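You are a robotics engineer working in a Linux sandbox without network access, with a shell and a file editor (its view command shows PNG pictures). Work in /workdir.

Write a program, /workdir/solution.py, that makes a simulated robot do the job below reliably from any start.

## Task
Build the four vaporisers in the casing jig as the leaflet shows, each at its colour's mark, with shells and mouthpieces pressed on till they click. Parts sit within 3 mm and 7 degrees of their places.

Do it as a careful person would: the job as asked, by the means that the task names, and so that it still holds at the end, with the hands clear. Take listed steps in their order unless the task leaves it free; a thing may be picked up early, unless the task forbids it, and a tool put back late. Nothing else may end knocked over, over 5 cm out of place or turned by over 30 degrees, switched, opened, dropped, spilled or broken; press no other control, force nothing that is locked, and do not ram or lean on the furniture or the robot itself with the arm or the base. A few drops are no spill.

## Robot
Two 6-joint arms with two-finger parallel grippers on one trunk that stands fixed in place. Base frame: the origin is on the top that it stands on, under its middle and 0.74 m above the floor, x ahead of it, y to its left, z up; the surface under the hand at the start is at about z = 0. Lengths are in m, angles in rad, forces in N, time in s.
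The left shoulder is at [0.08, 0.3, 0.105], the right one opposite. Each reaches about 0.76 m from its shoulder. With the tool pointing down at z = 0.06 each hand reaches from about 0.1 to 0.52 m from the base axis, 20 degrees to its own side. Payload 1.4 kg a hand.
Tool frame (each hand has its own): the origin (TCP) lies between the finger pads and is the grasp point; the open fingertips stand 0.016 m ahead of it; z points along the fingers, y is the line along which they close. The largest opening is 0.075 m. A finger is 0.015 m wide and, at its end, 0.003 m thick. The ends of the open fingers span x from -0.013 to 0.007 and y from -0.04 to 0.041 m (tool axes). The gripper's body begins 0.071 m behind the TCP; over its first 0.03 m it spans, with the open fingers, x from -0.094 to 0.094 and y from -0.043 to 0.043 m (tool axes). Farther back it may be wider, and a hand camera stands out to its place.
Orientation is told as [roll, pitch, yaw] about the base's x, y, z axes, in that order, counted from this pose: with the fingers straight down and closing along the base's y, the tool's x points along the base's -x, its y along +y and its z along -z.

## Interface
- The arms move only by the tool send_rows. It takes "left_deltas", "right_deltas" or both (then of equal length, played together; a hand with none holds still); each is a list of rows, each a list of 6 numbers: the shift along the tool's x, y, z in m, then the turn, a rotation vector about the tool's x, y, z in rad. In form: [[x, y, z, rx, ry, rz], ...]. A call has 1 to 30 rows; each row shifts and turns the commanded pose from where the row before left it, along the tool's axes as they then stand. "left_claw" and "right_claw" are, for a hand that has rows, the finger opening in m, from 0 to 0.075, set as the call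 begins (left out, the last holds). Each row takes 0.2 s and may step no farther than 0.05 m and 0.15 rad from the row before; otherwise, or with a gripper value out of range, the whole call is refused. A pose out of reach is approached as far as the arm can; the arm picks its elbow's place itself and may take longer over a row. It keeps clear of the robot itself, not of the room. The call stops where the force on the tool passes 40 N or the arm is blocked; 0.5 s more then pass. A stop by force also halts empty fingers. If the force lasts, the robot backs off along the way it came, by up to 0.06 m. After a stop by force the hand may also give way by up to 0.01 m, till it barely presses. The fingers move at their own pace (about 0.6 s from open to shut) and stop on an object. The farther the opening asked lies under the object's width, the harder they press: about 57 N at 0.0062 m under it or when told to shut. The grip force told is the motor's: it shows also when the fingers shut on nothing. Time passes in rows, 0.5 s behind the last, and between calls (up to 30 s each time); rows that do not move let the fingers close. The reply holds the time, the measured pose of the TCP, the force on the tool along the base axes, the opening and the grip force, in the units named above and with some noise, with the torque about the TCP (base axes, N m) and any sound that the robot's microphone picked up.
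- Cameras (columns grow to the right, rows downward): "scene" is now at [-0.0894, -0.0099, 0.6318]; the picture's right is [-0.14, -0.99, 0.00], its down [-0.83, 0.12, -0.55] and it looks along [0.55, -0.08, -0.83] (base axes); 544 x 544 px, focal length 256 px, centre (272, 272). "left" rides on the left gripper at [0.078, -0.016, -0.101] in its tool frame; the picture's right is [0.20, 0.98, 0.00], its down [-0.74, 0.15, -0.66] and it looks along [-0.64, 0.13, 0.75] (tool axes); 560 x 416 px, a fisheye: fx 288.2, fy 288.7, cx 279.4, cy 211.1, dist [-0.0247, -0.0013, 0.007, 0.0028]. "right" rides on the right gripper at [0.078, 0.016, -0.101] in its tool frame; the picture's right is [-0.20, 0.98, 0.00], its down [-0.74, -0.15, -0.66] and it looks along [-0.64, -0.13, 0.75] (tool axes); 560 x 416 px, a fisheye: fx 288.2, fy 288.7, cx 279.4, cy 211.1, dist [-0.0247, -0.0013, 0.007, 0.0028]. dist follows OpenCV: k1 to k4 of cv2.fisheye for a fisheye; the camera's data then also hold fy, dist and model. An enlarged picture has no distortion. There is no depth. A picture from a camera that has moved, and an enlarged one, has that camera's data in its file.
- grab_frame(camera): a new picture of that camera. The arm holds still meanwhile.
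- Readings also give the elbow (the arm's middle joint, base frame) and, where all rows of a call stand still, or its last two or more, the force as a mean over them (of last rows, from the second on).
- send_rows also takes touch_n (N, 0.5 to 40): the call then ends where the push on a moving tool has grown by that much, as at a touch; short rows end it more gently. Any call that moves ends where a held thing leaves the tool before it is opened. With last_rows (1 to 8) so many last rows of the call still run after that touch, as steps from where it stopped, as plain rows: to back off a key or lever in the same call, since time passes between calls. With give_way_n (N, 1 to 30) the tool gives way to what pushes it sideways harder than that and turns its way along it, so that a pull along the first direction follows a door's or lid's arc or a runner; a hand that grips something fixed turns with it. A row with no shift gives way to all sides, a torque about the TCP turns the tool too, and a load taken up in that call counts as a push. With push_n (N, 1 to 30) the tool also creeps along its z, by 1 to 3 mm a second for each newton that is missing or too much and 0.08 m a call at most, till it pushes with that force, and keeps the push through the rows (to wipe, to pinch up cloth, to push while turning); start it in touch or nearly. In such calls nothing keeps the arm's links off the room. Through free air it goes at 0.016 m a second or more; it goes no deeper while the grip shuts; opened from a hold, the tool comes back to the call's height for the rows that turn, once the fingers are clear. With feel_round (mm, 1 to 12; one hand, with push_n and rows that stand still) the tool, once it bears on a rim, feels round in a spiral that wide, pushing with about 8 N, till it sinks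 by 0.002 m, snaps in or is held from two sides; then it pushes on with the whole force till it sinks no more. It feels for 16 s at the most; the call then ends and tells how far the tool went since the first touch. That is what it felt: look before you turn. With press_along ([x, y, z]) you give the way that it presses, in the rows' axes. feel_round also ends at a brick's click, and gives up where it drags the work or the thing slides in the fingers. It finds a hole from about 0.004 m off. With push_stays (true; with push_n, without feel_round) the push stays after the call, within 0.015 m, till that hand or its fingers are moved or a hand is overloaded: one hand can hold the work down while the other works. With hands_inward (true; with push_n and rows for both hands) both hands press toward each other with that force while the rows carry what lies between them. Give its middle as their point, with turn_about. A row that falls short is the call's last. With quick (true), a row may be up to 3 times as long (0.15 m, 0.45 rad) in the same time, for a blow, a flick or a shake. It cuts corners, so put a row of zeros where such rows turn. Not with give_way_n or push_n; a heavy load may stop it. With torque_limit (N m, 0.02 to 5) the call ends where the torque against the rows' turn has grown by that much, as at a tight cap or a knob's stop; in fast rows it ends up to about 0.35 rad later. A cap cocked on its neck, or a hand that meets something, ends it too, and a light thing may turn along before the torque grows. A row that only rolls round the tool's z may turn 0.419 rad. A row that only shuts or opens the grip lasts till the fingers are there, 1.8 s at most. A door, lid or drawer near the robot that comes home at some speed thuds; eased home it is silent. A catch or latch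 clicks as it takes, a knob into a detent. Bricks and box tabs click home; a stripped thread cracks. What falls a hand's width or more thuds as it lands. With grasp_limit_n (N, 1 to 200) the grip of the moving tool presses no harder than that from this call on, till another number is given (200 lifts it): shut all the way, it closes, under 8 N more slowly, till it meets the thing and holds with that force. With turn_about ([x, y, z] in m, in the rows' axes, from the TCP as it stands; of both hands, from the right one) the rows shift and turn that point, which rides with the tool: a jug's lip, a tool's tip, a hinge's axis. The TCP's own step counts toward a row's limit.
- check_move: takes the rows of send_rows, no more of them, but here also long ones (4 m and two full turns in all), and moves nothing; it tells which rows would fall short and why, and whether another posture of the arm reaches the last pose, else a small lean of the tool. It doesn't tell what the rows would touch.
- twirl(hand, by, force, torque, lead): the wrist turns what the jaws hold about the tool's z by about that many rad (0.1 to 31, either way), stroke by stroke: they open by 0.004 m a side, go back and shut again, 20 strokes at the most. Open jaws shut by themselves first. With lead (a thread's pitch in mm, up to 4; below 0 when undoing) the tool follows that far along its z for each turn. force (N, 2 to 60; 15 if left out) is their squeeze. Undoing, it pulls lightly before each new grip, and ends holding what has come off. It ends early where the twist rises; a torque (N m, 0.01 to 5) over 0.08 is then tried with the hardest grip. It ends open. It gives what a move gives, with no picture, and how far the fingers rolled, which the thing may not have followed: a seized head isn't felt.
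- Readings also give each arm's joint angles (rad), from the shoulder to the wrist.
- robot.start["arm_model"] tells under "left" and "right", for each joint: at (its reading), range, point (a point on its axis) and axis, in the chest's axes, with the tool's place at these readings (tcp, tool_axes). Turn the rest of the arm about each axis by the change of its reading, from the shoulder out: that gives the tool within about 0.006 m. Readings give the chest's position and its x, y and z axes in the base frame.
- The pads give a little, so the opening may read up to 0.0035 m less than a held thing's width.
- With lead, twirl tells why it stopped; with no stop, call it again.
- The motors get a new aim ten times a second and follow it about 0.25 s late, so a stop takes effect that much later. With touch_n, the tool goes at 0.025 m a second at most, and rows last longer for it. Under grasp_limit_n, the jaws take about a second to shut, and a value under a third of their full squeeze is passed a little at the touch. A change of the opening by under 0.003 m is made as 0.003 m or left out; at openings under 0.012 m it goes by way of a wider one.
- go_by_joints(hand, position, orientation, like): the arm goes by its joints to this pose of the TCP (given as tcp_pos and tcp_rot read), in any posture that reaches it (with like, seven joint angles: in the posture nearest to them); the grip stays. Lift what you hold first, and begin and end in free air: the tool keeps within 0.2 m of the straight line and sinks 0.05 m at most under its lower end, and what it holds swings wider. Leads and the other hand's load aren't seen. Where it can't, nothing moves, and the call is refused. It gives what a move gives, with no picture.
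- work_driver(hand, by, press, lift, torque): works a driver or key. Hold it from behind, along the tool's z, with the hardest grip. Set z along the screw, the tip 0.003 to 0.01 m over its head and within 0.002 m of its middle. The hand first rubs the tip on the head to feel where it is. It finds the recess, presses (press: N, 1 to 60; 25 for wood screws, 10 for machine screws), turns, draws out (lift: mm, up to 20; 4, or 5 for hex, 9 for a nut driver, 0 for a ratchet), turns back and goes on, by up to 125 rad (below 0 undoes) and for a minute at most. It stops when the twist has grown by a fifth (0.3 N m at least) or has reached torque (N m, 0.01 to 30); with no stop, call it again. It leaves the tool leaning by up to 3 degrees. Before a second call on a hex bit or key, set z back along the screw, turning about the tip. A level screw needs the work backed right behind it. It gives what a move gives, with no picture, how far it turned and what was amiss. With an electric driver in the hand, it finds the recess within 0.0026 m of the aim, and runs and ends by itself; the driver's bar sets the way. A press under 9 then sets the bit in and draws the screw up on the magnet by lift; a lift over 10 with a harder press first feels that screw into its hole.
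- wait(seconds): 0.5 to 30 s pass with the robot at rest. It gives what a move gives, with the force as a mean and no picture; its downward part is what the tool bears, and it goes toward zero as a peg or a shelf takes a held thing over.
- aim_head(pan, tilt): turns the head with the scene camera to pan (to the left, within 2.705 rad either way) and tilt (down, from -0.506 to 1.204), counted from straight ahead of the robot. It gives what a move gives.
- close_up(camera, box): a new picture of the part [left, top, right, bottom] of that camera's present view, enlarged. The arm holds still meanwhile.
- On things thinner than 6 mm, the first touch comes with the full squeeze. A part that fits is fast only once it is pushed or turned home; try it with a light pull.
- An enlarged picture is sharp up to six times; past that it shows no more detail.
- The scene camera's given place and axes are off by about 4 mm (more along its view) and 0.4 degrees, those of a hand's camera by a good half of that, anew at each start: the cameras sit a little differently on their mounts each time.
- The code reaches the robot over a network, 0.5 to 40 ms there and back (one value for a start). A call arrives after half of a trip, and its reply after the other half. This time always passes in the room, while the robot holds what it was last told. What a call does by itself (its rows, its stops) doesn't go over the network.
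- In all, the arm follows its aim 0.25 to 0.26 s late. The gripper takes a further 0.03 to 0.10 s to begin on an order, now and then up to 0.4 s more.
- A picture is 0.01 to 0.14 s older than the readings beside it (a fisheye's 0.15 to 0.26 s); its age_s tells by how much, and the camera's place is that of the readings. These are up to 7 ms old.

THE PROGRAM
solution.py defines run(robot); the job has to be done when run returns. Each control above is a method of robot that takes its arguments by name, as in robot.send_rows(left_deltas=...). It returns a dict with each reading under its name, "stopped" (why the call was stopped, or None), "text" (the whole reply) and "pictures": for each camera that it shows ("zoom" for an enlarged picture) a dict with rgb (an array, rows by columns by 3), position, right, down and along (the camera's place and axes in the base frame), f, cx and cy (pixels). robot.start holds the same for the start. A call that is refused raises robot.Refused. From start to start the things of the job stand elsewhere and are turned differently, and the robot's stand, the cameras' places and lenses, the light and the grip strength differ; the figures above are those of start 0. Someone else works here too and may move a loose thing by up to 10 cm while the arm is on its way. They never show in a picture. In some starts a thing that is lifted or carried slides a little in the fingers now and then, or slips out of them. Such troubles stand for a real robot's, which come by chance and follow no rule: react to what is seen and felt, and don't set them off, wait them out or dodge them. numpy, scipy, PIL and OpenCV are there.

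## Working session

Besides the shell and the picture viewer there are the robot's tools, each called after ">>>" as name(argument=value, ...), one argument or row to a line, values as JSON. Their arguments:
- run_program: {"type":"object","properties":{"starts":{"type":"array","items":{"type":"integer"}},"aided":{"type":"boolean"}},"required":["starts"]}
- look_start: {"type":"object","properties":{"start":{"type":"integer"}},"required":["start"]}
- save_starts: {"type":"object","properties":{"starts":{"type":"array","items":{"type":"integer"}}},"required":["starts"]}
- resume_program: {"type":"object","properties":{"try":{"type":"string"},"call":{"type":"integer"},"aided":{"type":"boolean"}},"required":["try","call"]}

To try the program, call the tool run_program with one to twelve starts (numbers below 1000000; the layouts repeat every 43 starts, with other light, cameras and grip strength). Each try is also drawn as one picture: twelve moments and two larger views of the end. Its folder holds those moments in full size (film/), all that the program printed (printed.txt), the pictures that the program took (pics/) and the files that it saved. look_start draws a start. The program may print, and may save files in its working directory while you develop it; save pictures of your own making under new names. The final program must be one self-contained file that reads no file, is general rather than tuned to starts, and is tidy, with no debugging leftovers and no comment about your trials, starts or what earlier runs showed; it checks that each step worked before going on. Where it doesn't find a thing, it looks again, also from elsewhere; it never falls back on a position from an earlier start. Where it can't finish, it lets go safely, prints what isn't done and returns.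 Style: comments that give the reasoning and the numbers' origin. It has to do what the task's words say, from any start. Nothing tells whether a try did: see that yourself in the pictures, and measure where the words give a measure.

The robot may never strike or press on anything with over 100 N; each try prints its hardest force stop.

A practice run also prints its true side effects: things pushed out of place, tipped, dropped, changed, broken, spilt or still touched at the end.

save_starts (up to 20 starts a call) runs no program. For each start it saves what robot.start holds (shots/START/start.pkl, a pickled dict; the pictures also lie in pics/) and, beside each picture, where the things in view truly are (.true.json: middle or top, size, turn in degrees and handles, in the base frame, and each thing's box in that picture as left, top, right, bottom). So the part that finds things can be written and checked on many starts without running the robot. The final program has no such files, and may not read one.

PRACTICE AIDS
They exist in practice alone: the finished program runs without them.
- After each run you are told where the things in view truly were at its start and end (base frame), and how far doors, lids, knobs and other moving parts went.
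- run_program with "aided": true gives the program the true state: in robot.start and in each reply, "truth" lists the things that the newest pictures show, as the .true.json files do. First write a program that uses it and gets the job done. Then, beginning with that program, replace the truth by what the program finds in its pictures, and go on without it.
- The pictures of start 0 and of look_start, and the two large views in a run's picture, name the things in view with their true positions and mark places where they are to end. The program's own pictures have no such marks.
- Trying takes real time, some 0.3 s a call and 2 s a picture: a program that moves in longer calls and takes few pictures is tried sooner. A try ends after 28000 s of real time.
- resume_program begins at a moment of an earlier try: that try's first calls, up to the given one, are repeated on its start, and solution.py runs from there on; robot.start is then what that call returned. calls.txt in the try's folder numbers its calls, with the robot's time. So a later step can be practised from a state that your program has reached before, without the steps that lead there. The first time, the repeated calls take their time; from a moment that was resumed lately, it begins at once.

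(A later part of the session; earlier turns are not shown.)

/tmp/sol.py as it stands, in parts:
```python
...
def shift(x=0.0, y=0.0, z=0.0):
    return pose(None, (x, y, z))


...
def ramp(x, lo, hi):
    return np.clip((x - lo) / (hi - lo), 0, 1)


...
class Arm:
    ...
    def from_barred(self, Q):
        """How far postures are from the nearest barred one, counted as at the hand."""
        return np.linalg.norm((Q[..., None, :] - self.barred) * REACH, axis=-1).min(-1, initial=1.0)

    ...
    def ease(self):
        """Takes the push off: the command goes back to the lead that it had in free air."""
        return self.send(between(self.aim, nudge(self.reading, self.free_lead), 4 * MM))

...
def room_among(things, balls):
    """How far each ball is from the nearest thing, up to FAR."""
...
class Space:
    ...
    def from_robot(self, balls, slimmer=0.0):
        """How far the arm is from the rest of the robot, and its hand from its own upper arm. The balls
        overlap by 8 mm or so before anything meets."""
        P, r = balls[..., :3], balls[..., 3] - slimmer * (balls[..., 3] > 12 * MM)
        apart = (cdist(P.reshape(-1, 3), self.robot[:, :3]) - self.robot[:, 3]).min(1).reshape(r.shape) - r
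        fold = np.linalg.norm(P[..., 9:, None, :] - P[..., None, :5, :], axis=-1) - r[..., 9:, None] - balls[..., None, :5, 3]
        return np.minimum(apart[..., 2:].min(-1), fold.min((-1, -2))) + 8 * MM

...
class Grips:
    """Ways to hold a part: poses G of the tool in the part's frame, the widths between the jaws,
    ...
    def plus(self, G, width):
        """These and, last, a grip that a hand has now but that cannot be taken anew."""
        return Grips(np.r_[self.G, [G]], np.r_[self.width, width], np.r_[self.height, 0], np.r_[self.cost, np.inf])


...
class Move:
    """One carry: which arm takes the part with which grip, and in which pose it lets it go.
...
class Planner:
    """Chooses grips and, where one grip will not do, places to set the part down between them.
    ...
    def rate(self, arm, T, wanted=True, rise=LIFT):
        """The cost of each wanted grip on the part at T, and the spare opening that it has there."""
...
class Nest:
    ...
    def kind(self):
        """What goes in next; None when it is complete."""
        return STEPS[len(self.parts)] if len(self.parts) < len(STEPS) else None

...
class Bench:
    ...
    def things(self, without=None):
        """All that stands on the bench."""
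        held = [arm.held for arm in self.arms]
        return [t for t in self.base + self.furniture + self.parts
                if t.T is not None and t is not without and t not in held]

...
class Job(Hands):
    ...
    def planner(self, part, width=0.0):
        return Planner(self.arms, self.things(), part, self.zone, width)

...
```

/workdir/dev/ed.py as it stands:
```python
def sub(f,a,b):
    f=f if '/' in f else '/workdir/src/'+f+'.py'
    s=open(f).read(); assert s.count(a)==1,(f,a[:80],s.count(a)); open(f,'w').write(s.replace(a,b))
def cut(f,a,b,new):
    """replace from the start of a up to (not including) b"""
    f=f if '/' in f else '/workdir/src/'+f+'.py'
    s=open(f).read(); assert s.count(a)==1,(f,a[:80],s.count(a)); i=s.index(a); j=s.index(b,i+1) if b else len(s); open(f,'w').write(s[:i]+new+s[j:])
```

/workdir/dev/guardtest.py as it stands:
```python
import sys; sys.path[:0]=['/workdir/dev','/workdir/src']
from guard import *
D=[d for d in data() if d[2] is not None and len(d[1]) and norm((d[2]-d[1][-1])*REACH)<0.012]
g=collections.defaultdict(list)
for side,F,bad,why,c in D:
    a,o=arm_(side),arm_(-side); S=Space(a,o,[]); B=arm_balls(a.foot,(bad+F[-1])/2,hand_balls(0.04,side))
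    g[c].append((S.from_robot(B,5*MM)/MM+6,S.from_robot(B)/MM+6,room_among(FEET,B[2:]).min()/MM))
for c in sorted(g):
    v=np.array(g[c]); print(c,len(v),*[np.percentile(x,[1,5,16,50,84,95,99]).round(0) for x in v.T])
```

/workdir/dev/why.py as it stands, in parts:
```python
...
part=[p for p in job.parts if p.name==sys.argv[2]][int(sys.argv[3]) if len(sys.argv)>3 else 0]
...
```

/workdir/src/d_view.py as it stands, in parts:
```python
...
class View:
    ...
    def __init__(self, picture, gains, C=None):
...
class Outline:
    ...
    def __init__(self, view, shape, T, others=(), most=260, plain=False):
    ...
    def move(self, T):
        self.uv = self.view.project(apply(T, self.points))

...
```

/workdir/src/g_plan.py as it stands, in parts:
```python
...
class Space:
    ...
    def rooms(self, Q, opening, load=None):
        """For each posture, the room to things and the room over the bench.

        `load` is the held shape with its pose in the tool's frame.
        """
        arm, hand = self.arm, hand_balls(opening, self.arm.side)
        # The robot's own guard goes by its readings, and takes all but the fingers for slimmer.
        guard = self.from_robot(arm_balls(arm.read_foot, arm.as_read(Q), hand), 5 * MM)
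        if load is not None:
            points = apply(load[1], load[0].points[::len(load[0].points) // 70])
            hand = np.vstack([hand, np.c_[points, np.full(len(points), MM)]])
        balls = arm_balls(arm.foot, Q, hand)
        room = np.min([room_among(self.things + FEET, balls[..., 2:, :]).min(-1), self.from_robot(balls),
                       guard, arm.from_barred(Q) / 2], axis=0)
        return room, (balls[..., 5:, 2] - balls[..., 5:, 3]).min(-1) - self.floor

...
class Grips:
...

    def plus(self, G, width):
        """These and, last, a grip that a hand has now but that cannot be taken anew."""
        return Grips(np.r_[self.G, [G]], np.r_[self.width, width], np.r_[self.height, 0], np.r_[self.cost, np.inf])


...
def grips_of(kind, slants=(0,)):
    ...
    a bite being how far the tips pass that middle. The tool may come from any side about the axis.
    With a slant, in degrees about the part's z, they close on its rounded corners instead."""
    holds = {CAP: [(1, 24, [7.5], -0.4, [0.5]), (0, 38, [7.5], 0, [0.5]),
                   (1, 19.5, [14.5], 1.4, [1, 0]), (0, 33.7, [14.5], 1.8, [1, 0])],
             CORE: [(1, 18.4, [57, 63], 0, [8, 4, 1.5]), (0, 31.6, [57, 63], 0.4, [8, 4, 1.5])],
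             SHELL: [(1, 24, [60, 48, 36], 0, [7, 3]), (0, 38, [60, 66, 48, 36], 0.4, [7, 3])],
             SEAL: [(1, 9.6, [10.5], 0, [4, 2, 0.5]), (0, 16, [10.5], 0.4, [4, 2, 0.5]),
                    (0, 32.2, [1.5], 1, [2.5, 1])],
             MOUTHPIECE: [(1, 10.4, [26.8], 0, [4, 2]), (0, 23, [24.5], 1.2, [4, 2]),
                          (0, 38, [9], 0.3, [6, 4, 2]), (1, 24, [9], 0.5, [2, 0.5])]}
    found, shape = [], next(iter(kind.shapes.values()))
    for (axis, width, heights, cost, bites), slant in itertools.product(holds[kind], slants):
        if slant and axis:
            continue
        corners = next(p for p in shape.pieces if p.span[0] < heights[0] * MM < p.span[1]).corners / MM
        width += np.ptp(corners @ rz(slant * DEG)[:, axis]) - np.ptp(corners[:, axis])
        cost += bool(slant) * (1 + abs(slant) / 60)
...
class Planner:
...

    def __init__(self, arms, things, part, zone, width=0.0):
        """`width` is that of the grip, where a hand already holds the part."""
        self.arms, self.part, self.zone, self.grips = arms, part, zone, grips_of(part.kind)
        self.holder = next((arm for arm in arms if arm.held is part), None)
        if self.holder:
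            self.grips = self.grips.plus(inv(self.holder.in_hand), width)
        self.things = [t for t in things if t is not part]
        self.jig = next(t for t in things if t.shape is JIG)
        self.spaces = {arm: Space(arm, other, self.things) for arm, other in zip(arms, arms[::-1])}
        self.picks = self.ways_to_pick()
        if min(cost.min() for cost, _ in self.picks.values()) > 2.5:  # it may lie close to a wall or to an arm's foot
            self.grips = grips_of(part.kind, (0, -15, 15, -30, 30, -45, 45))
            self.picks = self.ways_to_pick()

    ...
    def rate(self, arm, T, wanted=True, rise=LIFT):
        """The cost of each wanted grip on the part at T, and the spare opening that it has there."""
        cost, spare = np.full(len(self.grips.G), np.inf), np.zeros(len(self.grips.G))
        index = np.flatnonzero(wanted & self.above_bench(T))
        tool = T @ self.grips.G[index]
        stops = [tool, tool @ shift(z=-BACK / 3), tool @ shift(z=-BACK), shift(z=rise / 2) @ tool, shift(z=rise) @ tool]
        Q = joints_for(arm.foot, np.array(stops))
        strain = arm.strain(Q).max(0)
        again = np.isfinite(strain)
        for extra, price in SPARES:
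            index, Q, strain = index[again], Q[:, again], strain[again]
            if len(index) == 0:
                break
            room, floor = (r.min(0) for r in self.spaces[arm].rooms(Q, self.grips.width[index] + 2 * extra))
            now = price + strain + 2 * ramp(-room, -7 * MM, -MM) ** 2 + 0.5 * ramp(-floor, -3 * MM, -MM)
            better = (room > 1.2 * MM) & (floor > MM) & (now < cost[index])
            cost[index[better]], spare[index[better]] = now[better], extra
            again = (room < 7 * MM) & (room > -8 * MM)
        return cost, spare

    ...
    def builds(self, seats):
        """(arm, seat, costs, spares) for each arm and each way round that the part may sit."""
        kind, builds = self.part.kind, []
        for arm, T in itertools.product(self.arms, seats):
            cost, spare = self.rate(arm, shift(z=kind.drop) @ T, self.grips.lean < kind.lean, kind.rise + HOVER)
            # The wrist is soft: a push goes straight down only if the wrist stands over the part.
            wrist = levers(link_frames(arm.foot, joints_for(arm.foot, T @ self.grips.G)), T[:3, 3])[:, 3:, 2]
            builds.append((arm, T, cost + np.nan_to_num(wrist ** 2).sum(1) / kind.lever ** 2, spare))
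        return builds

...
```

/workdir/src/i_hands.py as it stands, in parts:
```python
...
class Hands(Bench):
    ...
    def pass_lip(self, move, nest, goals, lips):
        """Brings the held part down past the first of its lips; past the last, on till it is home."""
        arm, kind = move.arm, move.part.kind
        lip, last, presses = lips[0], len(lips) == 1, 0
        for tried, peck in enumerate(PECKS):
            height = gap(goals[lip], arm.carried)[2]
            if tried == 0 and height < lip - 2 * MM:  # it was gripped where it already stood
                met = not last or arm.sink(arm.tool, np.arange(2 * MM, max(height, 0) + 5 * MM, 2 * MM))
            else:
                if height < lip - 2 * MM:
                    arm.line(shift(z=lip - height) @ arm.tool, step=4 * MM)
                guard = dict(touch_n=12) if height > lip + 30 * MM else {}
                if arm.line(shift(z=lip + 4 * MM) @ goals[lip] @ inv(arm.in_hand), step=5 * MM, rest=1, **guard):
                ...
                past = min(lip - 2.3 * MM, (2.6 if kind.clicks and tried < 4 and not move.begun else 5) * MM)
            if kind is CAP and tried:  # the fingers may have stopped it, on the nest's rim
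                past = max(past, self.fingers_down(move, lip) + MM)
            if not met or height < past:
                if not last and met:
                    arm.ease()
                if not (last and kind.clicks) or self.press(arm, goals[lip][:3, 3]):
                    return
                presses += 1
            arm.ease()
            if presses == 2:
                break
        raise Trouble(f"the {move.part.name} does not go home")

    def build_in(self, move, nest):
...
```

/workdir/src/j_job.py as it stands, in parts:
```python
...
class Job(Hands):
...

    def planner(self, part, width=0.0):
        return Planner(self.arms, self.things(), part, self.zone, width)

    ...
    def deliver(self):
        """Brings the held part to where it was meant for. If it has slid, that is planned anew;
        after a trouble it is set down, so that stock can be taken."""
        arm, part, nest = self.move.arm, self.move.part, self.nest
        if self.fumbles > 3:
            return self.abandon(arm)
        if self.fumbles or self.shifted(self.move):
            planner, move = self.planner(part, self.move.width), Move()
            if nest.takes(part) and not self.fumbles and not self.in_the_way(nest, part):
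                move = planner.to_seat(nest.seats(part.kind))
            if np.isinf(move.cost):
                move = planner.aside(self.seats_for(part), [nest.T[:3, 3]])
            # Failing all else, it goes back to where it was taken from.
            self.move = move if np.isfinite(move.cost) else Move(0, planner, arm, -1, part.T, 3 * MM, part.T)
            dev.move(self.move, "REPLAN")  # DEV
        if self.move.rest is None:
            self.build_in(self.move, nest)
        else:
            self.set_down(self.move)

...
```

```bash
cd /workdir && python3 - <<'EOF'
import sys; sys.path.insert(0,'dev')
from ed import *
sub('g_plan','''        room = np.min([room_among(self.things + FEET, balls[..., 2:, :]).min(-1), self.from_robot(balls),
                       guard, arm.from_barred(Q) / 2], axis=0)
''','''        # Guard and feet are known to some 6 mm, and the robot is asked before each move. So that
        # much overlap still counts as a last bit of room.
        unsure = np.minimum(guard, room_among(FEET, balls[..., 2:, :]).min(-1))
        room = np.min([room_among(self.things, balls[..., 2:, :]).min(-1), self.from_robot(balls),
                       np.maximum(unsure, 1.8 * MM + 0.1 * unsure), arm.from_barred(Q) / 2], axis=0)
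''')
sub('g_plan','''            now = price + strain + 2 * ramp(-room, -7 * MM, -MM) ** 2 + 0.5 * ramp(-floor, -3 * MM, -MM)
''','''            now = (price + strain + 2 * ramp(-room, -7 * MM, -MM) ** 2 + 2 * ramp(-room, -2 * MM, -1.2 * MM)
                   + 0.5 * ramp(-floor, -3 * MM, -MM))
''')
sub('g_plan','''    def plus(self, G, width):
        """These and, last, a grip that a hand has now but that cannot be taken anew."""
        return Grips(np.r_[self.G, [G]], np.r_[self.width, width], np.r_[self.height, 0], np.r_[self.cost, np.inf])
''','''    def plus(self, G, width, height):
        """These and, last, a grip that a hand has now but that cannot be taken anew."""
        return Grips(np.r_[self.G, [G]], np.r_[self.width, width], np.r_[self.height, height], np.r_[self.cost, np.inf])
''')
sub('g_plan','''    def __init__(self, arms, things, part, zone, width=0.0):
        """`width` is that of the grip, where a hand already holds the part."""''','''    def __init__(self, arms, things, part, zone, taken=None):
        """Where a hand already holds the part, `taken` is the move that it took it with."""''')
sub('g_plan','self.grips.plus(inv(self.holder.in_hand), width)','self.grips.plus(inv(self.holder.in_hand), taken.width, taken.height)')
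sub('g_plan','''        kind, builds = self.part.kind, []
        for arm, T in itertools.product(self.arms, seats):
            cost, spare = self.rate(arm, shift(z=kind.drop) @ T, self.grips.lean < kind.lean, kind.rise + HOVER)
''','''        kind, builds = self.part.kind, []
        # Fingers that hold a mouthpiece by its body land on the shell's rim before it has clicked.
        wanted = (self.grips.lean < kind.lean) & (self.grips.height > kind.clicks * (kind.lips[-1] + 10 * MM))
        for arm, T in itertools.product(self.arms, seats):
            cost, spare = self.rate(arm, shift(z=kind.drop) @ T, wanted, kind.rise + HOVER)
''')
sub('g_plan','(0, 23, [24.5], 1.2, [4, 2])','(0, 23, [24.5], 2, [4, 2])')
sub('j_job','''    def planner(self, part, width=0.0):
        return Planner(self.arms, self.things(), part, self.zone, width)''','''    def planner(self, part):
        return Planner(self.arms, self.things(), part, self.zone, self.move)''')
sub('j_job','self.planner(part, self.move.width), Move()','self.planner(part), Move()')
sub('i_hands','''        lip, last, presses = lips[0], len(lips) == 1, 0
''','''        lip, last = lips[0], len(lips) == 1
''')
sub('i_hands','''                    return
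                presses += 1
            arm.ease()
            if presses == 2:
                break
''','''                    return
                break  # it has slid in the fingers by now, or it is wedged
            arm.ease()
''')
EOF
export OMP_NUM_THREADS=1 OPENBLAS_NUM_THREADS=1; python3 dev/why.py 021_start6/ck1245.pkl 'top seal' 3;  python3 dev/why.py 021_start6/ck1158.pkl 'top seal' 3; grep -n "CK" runs/021_start9/dev.txt | awk '$2>=360 && $2<=410'
```

```text
[-0.   -0.2   0.01] tilt 0.40465954573482377 yaw 132.50383556506844
2592 grips 2.8 s
left 15
    5 w10 h10 lean  30 cost 3.6 strain 1.0 [-1.79  0.72  1.26  0.84 -0.4  -0.9 ] foot -2 robot 5 guard 7
   43 w10 h10 lean  30 cost 3.8 strain 1.0 [-1.79  0.71  1.26  0.84 -0.4  -0.9 ] foot -1 robot 5 guard 6
   87 w10 h10 lean  30 cost 4.0 strain 1.0 [-1.79  0.71  1.26  0.84 -0.4  -0.9 ] foot -1 robot 5 guard 6
  379 w16 h10 lean  48 cost 6.9 strain 0.8 [-1.6   0.44  1.88  0.04  0.41  0.37] foot -5 robot 6 guard 12
  383 w16 h10 lean  36 cost 7.2 strain 1.0 [-1.64  0.54  1.61  0.41  0.3   0.41] foot -5 robot 5 guard 13
  427 w16 h10 lean  36 cost 7.2 strain 1.0 [-1.63  0.54  1.61  0.42  0.3   0.41] foot -4 robot 6 guard 13
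right 4
   64 w10 h10 lean  36 cost 5.1 strain 1.7 [ 2.17  0.31  2.21  1.24  0.07 -0.13] foot 12 robot 10 guard -1
  108 w10 h10 lean  36 cost 5.2 strain 1.7 [ 2.17  0.31  2.2   1.24  0.07 -0.13] plate 13 robot 9 guard -1
   62 w10 h10 lean  30 cost 5.4 strain 1.4 [ 2.16  0.2   2.26  1.19  0.06 -0.14] plate 12 robot 5 guard -3
  106 w10 h10 lean  30 cost 5.5 strain 1.5 [ 2.16  0.2   2.26  1.19  0.06 -0.14] plate 12 robot 5 guard -2
move 6.6 26.0 s ('left', np.float64(0.0096), array([0.1 , 0.09, 0.  ]))
[-0.   -0.19  0.01] tilt 0.48260129345426095 yaw -2.8216099781295796
2592 grips 1.6 s
left 28
  802 w16 h10 lean  30 cost 4.5 strain 1.0 [-1.79  0.7   1.28  0.82 -0.41 -0.89] foot 2 robot 3 guard 5
  840 w16 h10 lean  30 cost 4.6 strain 1.0 [-1.79  0.7   1.28  0.83 -0.41 -0.89] foot 3 robot 3 guard 4
  118 w16 h10 lean  30 cost 4.7 strain 1.0 [-1.72  0.58  1.52  0.51 -0.04 -0.09] foot -3 robot 1 guard 15
  884 w16 h10 lean  30 cost 4.9 strain 1.0 [-1.79  0.7   1.28  0.83 -0.41 -0.89] foot 3 robot 3 guard 4
  202 w16 h10 lean  24 cost 5.2 strain 1.0 [-1.71  0.66  1.33  0.71 -0.03 -0.09] foot -2 robot 2 guard 9
  232 w16 h10 lean  30 cost 6.3 strain 1.0 [-1.69  0.58  1.51  0.52  0.11  0.17] foot -5 robot 5 guard 16
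right 4
  863 w16 h10 lean  36 cost 6.9 strain 1.7 [ 2.16  0.32  2.2   1.24  0.08 -0.13] foot 9 robot 8 guard -1
  907 w16 h10 lean  36 cost 7.0 strain 1.7 [ 2.16  0.32  2.19  1.25  0.08 -0.13] foot 10 robot 7 guard -0
  861 w16 h10 lean  30 cost 7.2 strain 1.4 [ 2.15  0.21  2.25  1.19  0.07 -0.14] foot 9 robot 3 guard -2
  905 w16 h10 lean  30 cost 7.4 strain 1.5 [ 2.15  0.21  2.25  1.2   0.07 -0.14] foot 10 robot 3 guard -3
move 6.6 18.3 s ('left', np.float64(0.016), None)
160: 383  708    CK 154 over place yellow shell
179: 405  744    CK 178 stock
```

```bash
cd /workdir && cat dev/cfg.py; cat dev/stub.py; printf "LIMIT=9000\nDROPS={}\n" > dev/cfg.py; cp -r src hist/src_1945; (nohup sh -c 'for i in $(seq 1 40); do sleep 120; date; top -b -n 1 | head -20 | tail -17; done' > /tmp/top.log 2>&1 &) ; df -h /workdir | tail -1; free -g | head -2
```

```text
LIMIT=6000
DROPS={5:{'end cap':2,'top seal':3},6:{'end cap':2,'top seal':2,'core':1}}
import sys; sys.path[:0]=['/workdir/src','/workdir/dev']
import traceback, devlog as dev, j_job
def force_drops(chances):
    """practice: let go of parts in mid-carry, to exercise the recovery"""
    import numpy as np
    rng=np.random.default_rng(dev.start_number()); follow=j_job.Arm.follow; left=dict(chances)
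    def dropping(arm,path,opening=None):
        if arm.held and len(path)>6 and left.get(arm.held.kind.name,0)>0 and rng.random()<0.5:
            left[arm.held.kind.name]-=1; k=int(rng.integers(2,len(path)-2)); follow(arm,path[:k])
            part,arm.held=arm.held,None; arm.send([arm.aim,arm.aim],arm.read('gripper_width')+0.012)
            part.lose(j_job.apply(arm.tool@arm.in_hand,part.shape.centre)); dev.say('FORCED DROP',part.last_seen)
            raise j_job.Trouble(f'the {part.name} was dropped on purpose')
        follow(arm,path,opening)
    j_job.Arm.follow=dropping
def run(robot):
    robot=dev.begin(robot)
    try:
        if dev.start_number() in dev.CFG.get('DROPS',{}): force_drops(dev.CFG['DROPS'][dev.start_number()])
        if dev.CFG.get('RESUME'): __import__(dev.CFG['EXPERIMENT']).run(*dev.resume())
        elif dev.CFG.get('EXPERIMENT'): __import__(dev.CFG['EXPERIMENT']).run(robot)
        else: j_job.run(robot)
    except dev.OverTime: dev.say('OVER TIME'); print('over time')
    except Exception: dev.say(traceback.format_exc()); print(traceback.format_exc()[-600:])
/dev/vda        252G   12G   71G  14% /
               total        used        free      shared  buff/cache   available
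Mem:               3           0           3           0           0           3
```

>>> run_program(
  starts=[10,11,12,13,14,15],
)

```text
start 10: the program ran to its end; ended at 1554 s after 1131 calls; force stops 0; side effects: none; picture: runs/022_start10/film.png
truly, at the start (base frame, m): red end cap middle [0.093, 0.033, 0.009], turned 63.0 degrees; padded core middle [0.368, 0.142, 0.04], turned -96.0 degrees; top seal middle [0.157, -0.03, 0.007], turned 164.0 degrees; yellow end cap middle [0.138, 0.107, 0.009], turned 52.0 degrees; padded core middle [0.072, 0.156, 0.04], turned 133.0 degrees; top seal middle [0.432, -0.149, 0.007], turned 89.0 degrees; blue end cap middle [0.224, 0.202, 0.009], turned 77.0 degrees; padded core middle [0.267, -0.021, 0.046], turned 150.0 degrees; top seal middle [0.199, 0.019, 0.007], turned -73.0 degrees; purple end cap middle [0.49, 0.37, 0.009], turned 21.0 degrees; padded core middle [0.351, 0.042, 0.015], turned 89.0 degrees; top seal middle [0.227, 0.108, 0.007], turned -22.0 degrees; red shell middle [0.477, 0.215, 0.012], turned 164.0 degrees; red mouthpiece middle [0.346, -0.136, 0.01], turned -158.0 degrees; yellow shell middle [0.308, 0.344, 0.012], turned -40.0 degrees; yellow mouthpiece middle [0.484, -0.162, 0.01], turned 100.0 degrees
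truly, at the end (base frame, m): red end cap middle [0.303, 0.133, 0.015], turned 89.0 degrees; padded core middle [0.303, 0.072, 0.049], turned -89.0 degrees; top seal middle [0.304, 0.01, 0.087], turned 91.0 degrees; yellow end cap middle [0.303, 0.071, 0.015], turned 91.0 degrees; padded core middle [0.303, 0.009, 0.049], turned -90.0 degrees; top seal middle [0.303, 0.071, 0.087], turned 90.0 degrees; blue end cap middle [0.303, 0.009, 0.015], turned 90.0 degrees; padded core middle [0.303, 0.134, 0.049], turned -91.0 degrees; top seal middle [0.303, -0.053, 0.087], turned -90.0 degrees; padded core middle [0.303, -0.053, 0.049], turned -90.0 degrees; top seal middle [0.303, 0.133, 0.087], turned 90.0 degrees; red shell middle [0.303, 0.133, 0.053], turned -91.0 degrees; red mouthpiece middle [0.303, 0.133, 0.1], turned -90.0 degrees; yellow shell middle [0.303, 0.071, 0.053], turned 92.0 degrees; yellow mouthpiece middle [0.303, 0.071, 0.1], turned 93.0 degrees; blue shell middle [0.303, 0.009, 0.053], turned 91.0 degrees
Looking again: the top seal slipped out of the left hand.
Looking again: the top seal slipped out of the left hand.
Looking again: the top seal is not where it was seen.
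Looking again: the yellow mouthpiece slipped out of the right hand.
All four vaporisers are built.

start 11: the program ran to its end; ended at 1330 s after 841 calls; force stops 0; side effects: none; picture: runs/022_start11/film.png
truly, at the start (base frame, m): red end cap middle [0.153, 0.065, 0.009], turned -164.0 degrees; padded core middle [0.31, 0.252, 0.04], turned -91.0 degrees; top seal middle [0.097, 0.062, 0.007], turned 79.0 degrees; yellow end cap middle [0.432, -0.008, 0.009], turned 30.0 degrees; padded core middle [0.378, -0.279, 0.04], turned -88.0 degrees; top seal middle [0.286, -0.407, 0.007], turned -67.0 degrees; blue end cap middle [0.001, 0.212, 0.009], turned -103.0 degrees; padded core middle [0.104, -0.149, 0.04], turned -117.0 degrees; top seal middle [0.133, 0.002, 0.007], turned -163.0 degrees; purple end cap middle [0.182, -0.085, 0.009], turned 51.0 degrees; padded core middle [0.18, -0.233, 0.04], turned 6.0 degrees; top seal middle [0.114, -0.05, 0.007], turned 136.0 degrees; red shell middle [0.395, 0.18, 0.012], turned -26.0 degrees; red mouthpiece middle [0.435, -0.221, 0.01], turned 114.0 degrees; yellow shell middle [0.199, 0.195, 0.012], turned -5.0 degrees; yellow mouthpiece middle [0.327, -0.211, 0.01], turned 55.0 degrees
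truly, at the end (base frame, m): red end cap middle [0.253, 0.083, 0.015], turned 91.0 degrees; top seal middle [0.253, 0.021, 0.087], turned 90.0 degrees; yellow end cap middle [0.253, 0.021, 0.015], turned 90.0 degrees; padded core middle [0.253, 0.021, 0.049], turned -90.0 degrees; blue end cap middle [0.001, 0.212, 0.009], turned -103.0 degrees; padded core middle [0.253, -0.104, 0.049], turned -91.0 degrees; top seal middle [0.253, 0.083, 0.087], turned 93.0 degrees; purple end cap middle [0.253, -0.103, 0.015], turned 89.0 degrees; padded core middle [0.18, -0.233, 0.04], turned 6.0 degrees; top seal middle [0.114, -0.05, 0.007], turned 136.0 degrees; red shell middle [0.253, 0.083, 0.053], turned 92.0 degrees; red mouthpiece middle [0.253, 0.083, 0.1], turned 92.0 degrees; yellow shell middle [0.253, 0.021, 0.053], turned 90.0 degrees; yellow mouthpiece middle [0.253, 0.021, 0.1], turned -90.0 degrees; blue shell middle [0.303, 0.161, 0.012], turned 27.0 degrees; blue mouthpiece middle [0.254, -0.249, 0.01], turned 63.0 degrees
Looking again: no end cap that is still needed can be gripped.
Looking again: no free way for the left arm.
Looking again: no end cap that is still needed can be gripped.
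Looking again: no end cap that is still needed can be gripped.
Looking again: no end cap that is still needed can be gripped.
Not done: blue from its end cap on.

start 12: the program ran to its end; ended at 1390 s after 1033 calls; force stops 0; side effects: none; picture: runs/022_start12/film.png
truly, at the start (base frame, m): red end cap middle [0.26, 0.405, 0.009], turned 107.0 degrees; padded core middle [0.149, 0.417, 0.04], turned 17.0 degrees; top seal middle [0.207, 0.164, 0.007], turned 42.0 degrees; yellow end cap middle [0.214, 0.087, 0.009], turned 85.0 degrees; padded core middle [0.316, -0.099, 0.04], turned 30.0 degrees; top seal middle [0.143, 0.056, 0.007], turned 138.0 degrees; blue end cap middle [0.358, 0.217, 0.009], turned -151.0 degrees; padded core middle [0.133, -0.037, 0.04], turned -160.0 degrees; top seal middle [0.219, -0.029, 0.007], turned -131.0 degrees; purple end cap middle [0.179, 0.251, 0.009], turned -1.0 degrees; padded core middle [0.231, 0.218, 0.04], turned -98.0 degrees; top seal middle [0.131, -0.229, 0.007], turned -137.0 degrees; red shell middle [0.448, 0.276, 0.012], turned -93.0 degrees; red mouthpiece middle [0.468, -0.083, 0.01], turned -69.0 degrees; yellow shell middle [0.296, 0.317, 0.012], turned -144.0 degrees; yellow mouthpiece middle [0.504, -0.203, 0.01], turned -68.0 degrees
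truly, at the end (base frame, m): red end cap middle [0.303, 0.183, 0.015], turned 90.0 degrees; padded core middle [0.303, -0.003, 0.049], turned -91.0 degrees; top seal middle [0.303, 0.122, 0.087], turned -88.0 degrees; yellow end cap middle [0.303, 0.121, 0.015], turned 92.0 degrees; padded core middle [0.303, 0.06, 0.049], turned -90.0 degrees; top seal middle [0.304, 0.06, 0.087], turned 90.0 degrees; blue end cap middle [0.303, 0.059, 0.015], turned 90.0 degrees; padded core middle [0.303, 0.121, 0.049], turned -89.0 degrees; top seal middle [0.303, 0.183, 0.087], turned -90.0 degrees; purple end cap middle [0.303, -0.003, 0.015], turned -91.0 degrees; padded core middle [0.303, 0.182, 0.049], turned -91.0 degrees; red shell middle [0.303, 0.183, 0.053], turned -90.0 degrees; red mouthpiece middle [0.303, 0.183, 0.1], turned -90.0 degrees; yellow shell middle [0.303, 0.121, 0.053], turned 92.0 degrees; yellow mouthpiece middle [0.303, 0.121, 0.1], turned -88.0 degrees; blue shell middle [0.303, 0.059, 0.053], turned -90.0 degrees
Looking again: the fingers missed the core.
All four vaporisers are built.

start 13: the program ran to its end; ended at 1469 s after 1053 calls; force stops 0; side effects: none; picture: runs/022_start13/film.png
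truly, at the start (base frame, m): red end cap middle [0.384, 0.069, 0.009], turned 138.0 degrees; padded core middle [0.332, -0.189, 0.028], turned -4.0 degrees; top seal middle [0.211, -0.442, 0.007], turned -121.0 degrees; yellow end cap middle [0.12, 0.063, 0.009], turned 19.0 degrees; padded core middle [0.286, 0.071, 0.04], turned -4.0 degrees; top seal middle [0.166, -0.241, 0.007], turned 0.0 degrees; blue end cap middle [0.133, -0.004, 0.009], turned -17.0 degrees; padded core middle [0.292, -0.395, 0.04], turned 102.0 degrees; top seal middle [0.423, -0.259, 0.007], turned -92.0 degrees; purple end cap middle [0.159, -0.147, 0.009], turned -125.0 degrees; padded core middle [0.116, -0.081, 0.04], turned -170.0 degrees; top seal middle [0.345, -0.331, 0.007], turned 163.0 degrees; red shell middle [0.425, 0.158, 0.012], turned -165.0 degrees; red mouthpiece middle [0.426, -0.323, 0.01], turned 5.0 degrees; yellow shell middle [0.1, 0.136, 0.012], turned -79.0 degrees; yellow mouthpiece middle [0.402, -0.385, 0.01], turned 106.0 degrees
truly, at the end (base frame, m): padded core middle [0.253, -0.203, 0.049], turned -90.0 degrees; top seal middle [0.253, -0.141, 0.087], turned 90.0 degrees; yellow end cap middle [0.253, -0.079, 0.015], turned -90.0 degrees; padded core middle [0.253, -0.142, 0.049], turned -90.0 degrees; top seal middle [0.253, -0.203, 0.087], turned -90.0 degrees; blue end cap middle [0.253, -0.141, 0.015], turned 90.0 degrees; padded core middle [0.253, -0.08, 0.049], turned -90.0 degrees; top seal middle [0.253, -0.08, 0.087], turned 91.0 degrees; purple end cap middle [0.253, -0.203, 0.015], turned -90.0 degrees; padded core middle [0.254, -0.018, 0.049], turned -89.0 degrees; top seal middle [0.253, -0.017, 0.087], turned -91.0 degrees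; red shell middle [0.253, -0.017, 0.053], turned -89.0 degrees; red mouthpiece middle [0.253, -0.017, 0.1], turned 91.0 degrees; yellow shell middle [0.253, -0.079, 0.053], turned -90.0 degrees; yellow mouthpiece middle [0.253, -0.079, 0.1], turned 90.0 degrees; blue shell middle [0.253, -0.141, 0.053], turned -90.0 degrees
Looking again: the purple shell slipped out of the left hand.
Looking again: the purple mouthpiece slipped out of the right hand.
Looking again: the fingers missed the purple mouthpiece.
All four vaporisers are built.

start 14: the program ran to its end; ended at 1497 s after 1033 calls; force stops 0; side effects: none; picture: runs/022_start14/film.png
truly, at the start (base frame, m): red end cap middle [0.328, 0.358, 0.009], turned -24.0 degrees; padded core middle [0.343, 0.414, 0.04], turned -27.0 degrees; top seal middle [0.192, -0.233, 0.007], turned 56.0 degrees; padded core middle [0.264, 0.194, 0.046], turned -161.0 degrees; top seal middle [0.143, -0.142, 0.007], turned 143.0 degrees; blue end cap middle [0.108, 0.083, 0.009], turned -79.0 degrees; padded core middle [0.031, -0.079, 0.04], turned 29.0 degrees; top seal middle [0.477, -0.031, 0.007], turned -81.0 degrees; purple end cap middle [0.36, 0.161, 0.009], turned -64.0 degrees; padded core middle [0.16, 0.127, 0.04], turned 60.0 degrees; top seal middle [0.204, 0.065, 0.007], turned 79.0 degrees; red shell middle [0.441, 0.273, 0.012], turned 140.0 degrees; red mouthpiece middle [0.342, -0.105, 0.01], turned 77.0 degrees; yellow shell middle [0.262, 0.394, 0.012], turned -177.0 degrees; yellow mouthpiece middle [0.445, -0.097, 0.01], turned 124.0 degrees; blue shell middle [0.375, 0.285, 0.037], turned -95.0 degrees
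truly, at the end (base frame, m): red end cap middle [0.303, 0.183, 0.015], turned -90.0 degrees; top seal middle [0.304, -0.003, 0.087], turned 91.0 degrees; padded core middle [0.303, 0.059, 0.049], turned -89.0 degrees; top seal middle [0.303, 0.121, 0.087], turned 90.0 degrees; blue end cap middle [0.303, 0.059, 0.015], turned -89.0 degrees; padded core middle [0.304, -0.002, 0.049], turned -89.0 degrees; purple end cap middle [0.303, -0.003, 0.015], turned -89.0 degrees; padded core middle [0.303, 0.122, 0.049], turned -90.0 degrees; top seal middle [0.303, 0.183, 0.087], turned 93.0 degrees; red shell middle [0.303, 0.183, 0.053], turned 91.0 degrees; red mouthpiece middle [0.303, 0.183, 0.1], turned -88.0 degrees; yellow shell middle [0.303, 0.121, 0.053], turned 91.0 degrees; yellow mouthpiece middle [0.303, 0.121, 0.1], turned -89.0 degrees; blue shell middle [0.303, 0.059, 0.053], turned 91.0 degrees; blue mouthpiece middle [0.303, 0.059, 0.1], turned -88.0 degrees; purple shell middle [0.303, -0.003, 0.053], turned 91.0 degrees
Looking again: the fingers missed the red mouthpiece.
All four vaporisers are built.

start 15: the program ran to its end; ended at 1459 s after 1090 calls; force stops 0; side effects: none; picture: runs/022_start15/film.png
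truly, at the start (base frame, m): red end cap middle [0.177, 0.438, 0.009], turned -23.0 degrees; padded core middle [0.341, 0.252, 0.04], turned -170.0 degrees; top seal middle [0.162, 0.167, 0.007], turned 134.0 degrees; yellow end cap middle [0.347, 0.121, 0.009], turned 94.0 degrees; padded core middle [0.265, 0.027, 0.046], turned 146.0 degrees; top seal middle [0.231, -0.18, 0.007], turned 113.0 degrees; blue end cap middle [0.154, 0.259, 0.009], turned -62.0 degrees; padded core middle [0.36, 0.055, 0.04], turned -15.0 degrees; top seal middle [0.403, -0.165, 0.007], turned 158.0 degrees; purple end cap middle [0.21, -0.002, 0.009], turned -19.0 degrees; padded core middle [0.194, 0.091, 0.009], turned 101.0 degrees; top seal middle [0.173, -0.154, 0.007], turned -107.0 degrees; red shell middle [0.451, 0.271, 0.012], turned -65.0 degrees; red mouthpiece middle [0.417, -0.103, 0.01], turned 5.0 degrees; yellow shell middle [0.225, 0.315, 0.012], turned -9.0 degrees; yellow mouthpiece middle [0.531, -0.183, 0.01], turned 149.0 degrees
truly, at the end (base frame, m): red end cap middle [0.303, 0.183, 0.015], turned 90.0 degrees; padded core middle [0.303, 0.06, 0.049], turned -91.0 degrees; top seal middle [0.304, 0.183, 0.087], turned 91.0 degrees; yellow end cap middle [0.303, 0.121, 0.015], turned 90.0 degrees; padded core middle [0.303, 0.121, 0.049], turned -90.0 degrees; blue end cap middle [0.303, 0.059, 0.015], turned -90.0 degrees; padded core middle [0.304, 0.183, 0.049], turned -90.0 degrees; top seal middle [0.303, -0.003, 0.087], turned -91.0 degrees; purple end cap middle [0.303, -0.003, 0.015], turned 89.0 degrees; padded core middle [0.303, -0.003, 0.049], turned -91.0 degrees; red shell middle [0.303, 0.183, 0.053], turned 91.0 degrees; red mouthpiece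 middle [0.303, 0.183, 0.1], turned -89.0 degrees; yellow shell middle [0.303, 0.121, 0.053], turned 91.0 degrees; yellow mouthpiece middle [0.303, 0.121, 0.1], turned -89.0 degrees; blue shell middle [0.303, 0.059, 0.053], turned -90.0 degrees; blue mouthpiece middle [0.303, 0.059, 0.1], turned -90.0 degrees
Looking again: the yellow shell slipped out of the right hand.
All four vaporisers are built.
```

```bash
cd /workdir; sed -n 20,36p /tmp/top.log | cut -c1-110; grep -E "MOVE|REPLAN|TROUBLE|doubt|scene;|   [!?] |found blue end|CK .*stock" runs/022_start11/dev.txt | cut -c1-220 | head -40
```

```text
MiB Mem :   3984.7 total,   2451.4 free,   1225.1 used,    565.8 buff/cache     
MiB Swap:      0.0 total,      0.0 free,      0.0 used.   2759.7 avail Mem 

  PID USER      PR  NI    VIRT    RES    SHR S  %CPU  %MEM     TIME+ COMMAND
 9971 agent     20   0  545532 165320  60908 R  50.7   4.1   0:37.32 python3.13
 9996 agent     20   0  566352 185456  60320 R  46.1   4.5   0:35.43 python3.13
10016 agent     20   0  553868 173748  61136 R  46.1   4.3   0:33.48 python3.13
 9979 agent     20   0  547040 167024  61136 R  41.5   4.1   0:37.73 python3.13
 9989 agent     20   0   20256  16592   8780 R   4.6   0.4   0:00.48 python3.13
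    1 root      10 -10   75132  20584   9916 S   0.0   0.5   2:43.59 process_a+
    2 root      20   0       0      0      0 S   0.0   0.0   0:00.02 kthreadd
    3 root      20   0       0      0      0 S   0.0   0.0   0:00.00 pool_work+
    4 root       0 -20       0      0      0 I   0.0   0.0   0:00.00 kworker/R+
    5 root       0 -20       0      0      0 I   0.0   0.0   0:00.00 kworker/R+
    6 root       0 -20       0      0      0 I   0.0   0.0   0:00.00 kworker/R+
    7 root       0 -20       0      0      0 I   0.0   0.0   0:00.00 kworker/R+
    8 root       0 -20       0      0      0 I   0.0   0.0   0:00.00 kworker/R+
   7   57 found blue end cap [ -2. 210.   9.] tilt 1 
   7   57    #3 scene; missing []
  83  148    CK 50 stock
  83  186 MOVE yellow end cap right cost -0.0 width 24 height 8 lean 12 final
 132  257 MOVE purple end cap right cost 0.0 width 24 height 8 lean 6 final
 176  325 MOVE red end cap left cost -0.2 width 24 height 8 lean 0 final
 227  405 MOVE blue end cap right cost 8.2 width 20 height 14 lean 30 final
 253  436    ? right hand would fall short: row 14, 15 (row 14: the arm would meet the robot's body; short by 0.031 m and 0.0 rad; no clear posture reaches the last pose from here) 15
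 253  477 MOVE blue end cap left cost 6.8 width 36 height 8 lean 36 via tilt 15 at [162. -96.]
 291  507    ? left hand would fall short: row 16 (row 16: the arm would meet the robot's body; short by 0.019 m and 0.0 rad; no clear posture reaches the last pose from here) 16
 291  508 TROUBLE no end cap that is still needed can be gripped
 303  517 found blue end cap [ -2. 210.   9.] tilt 1 
 303  517    #33 scene; missing ['blue end cap']
 309  522 found blue end cap [ -3. 209.   9.] tilt 0 
 309  522    #34 scene; missing []
 309  522    CK 145 stock
 309  547 MOVE blue end cap left cost 8.5 width 36 height 8 lean 30 via tilt 0 at [160. -95.]
 336  581    ? left hand would fall short: row 17 (row 17: the arm would meet the robot's body; short by 0.017 m and 0.0 rad; no clear posture reaches the last pose from here) 17
 336  609 MOVE blue end cap right cost 9.6 width 20 height 14 lean 30 final
 370  634    ? right hand would fall short: row 23 (row 23: the arm would meet the robot's body; short by 0.016 m and 0.0 rad; no clear posture reaches the last pose from here) 24
 370  688 MOVE blue end cap left cost 9.3 width 36 height 8 lean 36 via tilt 15 at [162. -96.]
 406  734 TROUBLE no free way for the left arm
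 424  751    #35 scene; missing []
 424  751    CK 165 stock
 424  809 MOVE blue end cap left cost 10.8 width 36 height 8 lean 36 via tilt 15 at [162. -96.]
 424  855    ? left hand would fall short: row 16 (row 16: the arm would meet the robot's body; short by 0.017 m and 0.0 rad; no clear posture reaches the last pose from here; it does with the tool turned by [-0.122 16
 424  855 TROUBLE no end cap that is still needed can be gripped
 457  872 found blue end cap [ -2. 210.   9.] tilt 1 
 457  872    #36 scene; missing ['blue end cap']
 462  880 found blue end cap [ -1. 210.   9.] tilt 1 
 462  880    #37 scene; missing []
 462  880    CK 181 stock
 462  920 MOVE blue end cap left cost 11.8 width 36 height 8 lean 36 via tilt 15 at [162. -96.]
 462  966    ? left hand would fall short: row 24 (row 24: the arm would meet the robot's body; short by 0.025 m and 0.0 rad; no clear posture reaches the last pose from here) 24
 462  967 TROUBLE no end cap that is still needed can be gripped
 497  999 found blue end cap [ -2. 210.   9.] tilt 1 
 497  999    #38 scene; missing ['blue end cap']
 503 1011 found blue end cap [ -0. 212.   9.] tilt 0 
 503 1011    #39 scene; missing []
 503 1011    CK 197 stock
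```

```bash
cd /workdir && cat dev/exp_body.py dev/guard.py; export OMP_NUM_THREADS=1 OPENBLAS_NUM_THREADS=1; python3 dev/guardtest.py; python3 dev/why2.py 022_start11/ck0145.pkl 'blue end cap' 0 10
```

```text
from j_job import *
import pickle,time
def run(robot):
    job=Job(robot); job.unfold(); rng=np.random.default_rng(dev.start_number())
    k=dev.start_number()%2; arm=job.arms[k]; other=job.arms[1-k]
    for a in job.arms: a.errors[:]=0
    n=len(LINK_BALLS); hand=hand_balls(0.04,arm.side); hand=hand[np.r_[0:98:3,98:len(hand)]]
    plate=Shape([block(MIXED,0,55,90,220),block(MIXED,0,150,100,110)],spacing=1)
    own=[Thing('',plate,shift(*arm.read_foot[:2,3]))]; oth=[Thing('',plate,shift(*other.read_foot[:2,3]))]
    parked=arm_balls(other,PARKED,BODY_BALLS)
    def dist(X,Y): return (np.linalg.norm(X[...,:,None,:3]-Y[...,None,:,:3],axis=-1)-X[...,:,None,3]-Y[...,None,:,3]).min((-1,-2))
    def clear(Q):
        B=arm_balls(arm,Q,hand)
        return np.stack([room_among(own,B[:,n-3:]).min(1),dist(B[:,n-3:],B[:,:3]),dist(B,POLE_BALLS)-0.015,np.minimum(room_among(oth,B).min(1),dist(B,parked))-0.005],1),(B[...,2]-B[...,3]).min(1)
    out=[]; t0=time.time(); start=joints_for(arm.read_foot,arm.aim)
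    while time.time()-t0<420:
        Q=rng.uniform(LOWEST,HIGHEST,(12000,6)); T=link_frames(arm.read_foot,Q)[-1]; P=T[:,:3,3]
        Q=Q[(P[:,2]>0.005)&(P[:,2]<0.14)&(P[:,0]>-0.05)&(T[:,2,2]<0.0)][:500]
        c,floor=clear(Q); cat=c.argmin(1)
        for which,quota in enumerate((12,4,4,4)):
            for q in Q[(cat==which)&(c.min(1)<-0.025)&(c.min(1)>-0.06)&(floor>-0.01)][:quota]:
                S=np.clip(q+unit(rng.normal(size=(40,6)))/REACH*0.075,LOWEST,HIGHEST); cs,fs=clear(S)
                good=np.flatnonzero((cs.min(1)>0.012)&(fs>-0.01))
                for s in S[good[:3]]:
                    lead=np.linspace(start,s,15)
                    if clear(lead)[0].min()<0.010: continue
                    W=np.vstack([np.linspace(start,s,7)[1:],np.linspace(s,q,25)[1:]])
                    try: text=robot.check_move(**arm.rows(link_frames(arm.read_foot,W)[-1]))['text']
                    except robot.Refused as e: text='REFUSED '+str(e)
                    out.append((arm.hand,W,text,which)); break
    pickle.dump(out,open('body.pkl','wb')); print(len(out),np.bincount([o[3] for o in out]))
import sys,pickle,re,glob,collections; sys.path[:0]=['/workdir/dev','/workdir/src']
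from g_plan import *
np.set_printoptions(precision=2,suppress=True,linewidth=200)
class A: pass
def arm_(side):
    a=A(); a.foot=shift(.06,.3*side,.105); a.side=side; return a
def data():
    """(side, free postures, first refused or None, why, category)"""
    out=[]
    for f in sorted(glob.glob('/workdir/runs/020_start*/body.pkl'))+sorted(glob.glob('/workdir/runs/017_start*/body.pkl')):
        for h,W,t,*c in pickle.load(open(f,'rb')):
            if t.startswith('REF'): continue
            m=re.search(r'\(row (\d+): ([a-zA-Z \']+)',t); k=int(m.group(1))-1 if m else len(W)
            if k<7 and c: 
                if k>0: out.append((1 if h=='left' else -1,W[:k],None,'early',c[0]))
                continue
            out.append((1 if h=='left' else -1,W[max(0,k-8):k],W[k] if m else None,m.group(2) if m else '',c[0] if c else 9))
    return out
if __name__=='__main__':
    D=data(); print(collections.Counter((d[4],d[3]) for d in D))
    # carve: mirror everything to the left side; own foot and the other's foot separately
    for name,ysign in (('own',1),('other',-1)):
        pts=[]
        for side,F,bad,why,c in D:
            B=arm_balls(arm_(side),F[-4:],hand_balls(0.04,side))[:,(7 if ysign>0 else 0):].reshape(-1,4)*[1,side*ysign,1,1]
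            pts.append(B[(np.abs(B[:,0]-0.06)<0.16)&(np.abs(B[:,1]-0.3)<0.22)&(B[:,2]<0.3)])
        B=np.vstack(pts); print(name,len(B))
        xs,ys,zs=np.arange(-0.06,0.18,0.004),np.arange(0.1,0.5,0.004),np.arange(0,0.24,0.004)
        V=np.zeros((len(xs),len(ys),len(zs)),bool)
        for x,y,z,r in B:
            r=max(r,0.003); i,j,k=[np.flatnonzero(np.abs(a-c)<=r) for a,c in ((xs,x),(ys,y),(zs,z))]
            if len(i) and len(j) and len(k): V[np.ix_(i,j,k)]|=((xs[i]-x)[:,None,None]**2+(ys[j]-y)[None,:,None]**2+(zs[k]-z)[None,None]**2)<=r*r
        ims=[]
        for z in (0.012,0.024,0.036,0.048,0.06,0.08,0.1,0.12,0.14,0.18):
            im=cv2.resize((V[::-1,::-1,int(round(z/0.004))]*200+30).astype('u1'),None,fx=3,fy=3,interpolation=0); im=cv2.cvtColor(im,cv2.COLOR_GRAY2BGR)
            def px(x,y): return int((0.5-y)/0.004*3),int((0.18-x)/0.004*3)
            cv2.rectangle(im,px(0.096,0.402),px(0.024,0.198),(0,0,255)); cv2.putText(im,'%s z%.0f'%(name,z*1e3),(2,14),0,0.5,(255,0,0)); ims.append(im)
        cv2.imwrite(f'/tmp/{name}.png',np.vstack([np.hstack(ims[:5]),np.hstack(ims[5:])]))
    cv2.imwrite('/tmp/m.png',np.vstack([cv2.imread('/tmp/own.png'),cv2.imread('/tmp/other.png')]))
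0 867 [-10.  -0.   5.   8.  12.  13.  15.] [-15.  -4.   0.   5.   9.  11.  13.] [-19. -14.  -7.   6.  29.  40.  40.]
1 280 [ 1.  4.  8. 10. 12. 14. 15.] [-3. -1.  3.  5.  7. 10. 12.] [-4.  1. 12. 29. 40. 40. 40.]
2 408 [-3. -1.  1.  4. 10. 13. 15.] [-8. -5. -3.  2.  8. 11. 14.] [ 2. 19. 40. 40. 40. 40. 40.]
3 730 [ 1.  5.  7.  9. 12. 14. 17.] [-3.  0.  3.  7. 10. 12. 14.] [-13.  -3.   4.  26.  40.  40.  40.]
9 18 [ 8.  9. 10. 13. 15. 16. 16.] [ 3.  4.  5.  8. 10. 11. 14.] [25. 29. 32. 39. 40. 40. 40.]
[ -3.28 209.1    8.74] tilt 0.09850778060651506 yaw 76.61473255234094
left (-13.3 1.2 -0.3)mm (0.4 -0.5 -0.0)deg [-0.02 -0.42 -0.64 -2.09  1.72 -1.06]
 above bench 544 kinematic by stop [319 315 288 316] all 284
   913 w36.4 h8 lean  36 cost 1.8 strain 1.4 [-2.37  0.28  2.26  1.22 -0.13  0.18] things 11 feet 11 robot 12 guard 4
   911 w36.4 h8 lean  30 cost 1.8 strain 1.4 [-2.36  0.16  2.31  1.17 -0.12  0.2 ] things 11 feet 11 robot 2 guard 2
  1177 w34.0 h14 lean   6 cost 4.1 strain 1.4 [-2.21 -0.62  2.61  1.06  0.06  0.64] things 15 feet 8 robot -4 guard -3
  1179 w34.0 h14 lean   0 cost 4.1 strain 1.4 [-2.29 -0.5   2.57  1.06  0.    0.56] things 15 feet 13 robot -5 guard -1
  1263 w32.1 h14 lean  24 cost 4.3 strain 1.4 [-2.34  0.03  2.35  1.16 -0.1   0.23] things 13 feet 12 robot -5 guard 1
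  1185 w34.0 h14 lean  18 cost 4.1 strain 2.0 [-2.45 -0.13  2.44  1.12 -0.12  0.39] things 15 feet 15 robot -5 guard -0
   421 w38.9 h8 lean   0 cost 1.2 strain 1.6 [-2.36 -0.52  2.61  1.04  0.    0.75] things 19 feet 19 robot 5 guard -7
  1105 w34.6 h14 lean   6 cost 3.8 strain 2.1 [-2.45 -0.42  2.55  1.08 -0.06  0.66] things 20 feet 20 robot 13 guard -7
  1181 w34.0 h14 lean   6 cost 4.1 strain 1.5 [-2.36 -0.38  2.53  1.07 -0.05  0.49] things 15 feet 15 robot -7 guard -1
  1183 w34.0 h14 lean  12 cost 4.1 strain 1.8 [-2.41 -0.25  2.48  1.09 -0.09  0.44] things 15 feet 15 robot -7 guard -1
right (-13.1 -4.7 -0.1)mm (-0.6 -0.7 -0.1)deg [-0.3  -0.33 -0.25 -1.76 -0.82  2.19]
 above bench 544 kinematic by stop [124 113  94  96] all 91
   976 w19.5 h14 lean  36 cost 2.2 strain 1.0 [1.72 0.58 1.52 0.44 0.21 0.32] things 13 feet 0 robot 0 guard -3
   978 w19.5 h14 lean  30 cost 2.2 strain 1.0 [1.71 0.66 1.34 0.63 0.17 0.33] things 13 feet -1 robot 6 guard -5
   980 w19.5 h14 lean  24 cost 2.2 strain 1.0 [1.69 0.77 1.14 0.83 0.13 0.33] things 13 feet -2 robot -9 guard -10
    46 w24.0 h8 lean  42 cost -0.4 strain 1.0 [1.74 0.53 1.69 0.22 0.25 0.31] things 8 feet -2 robot -11 guard -4
  1246 w32.1 h14 lean  24 cost 4.3 strain 1.3 [1.73 0.96 0.76 1.24 0.38 1.14] things 13 feet -3 robot -9 guard -13
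  1205 w32.1 h14 lean  36 cost 4.3 strain 0.9 [ 1.6   0.6   1.48  0.48 -0.31 -0.43] things 8 feet -12 robot -6 guard -13
  1207 w32.1 h14 lean  30 cost 4.3 strain 0.9 [ 1.62  0.68  1.31  0.67 -0.25 -0.44] things 8 feet -14 robot -6 guard -13
  1055 w34.6 h14 lean  30 cost 3.8 strain 0.8 [ 1.58  0.83  1.03  1.   -0.46 -1.  ] things 11 feet -12 robot -13 guard -16
  1015 w33.7 h14 lean  36 cost 2.6 strain 0.8 [ 1.53  0.94  0.84  1.2  -0.63 -1.33] things 13 feet -13 robot -12 guard -16
  1131 w34.0 h14 lean  30 cost 4.1 strain 0.8 [ 1.6   0.74  1.2   0.8  -0.37 -0.71] things 8 feet -14 robot -11 guard -17
```

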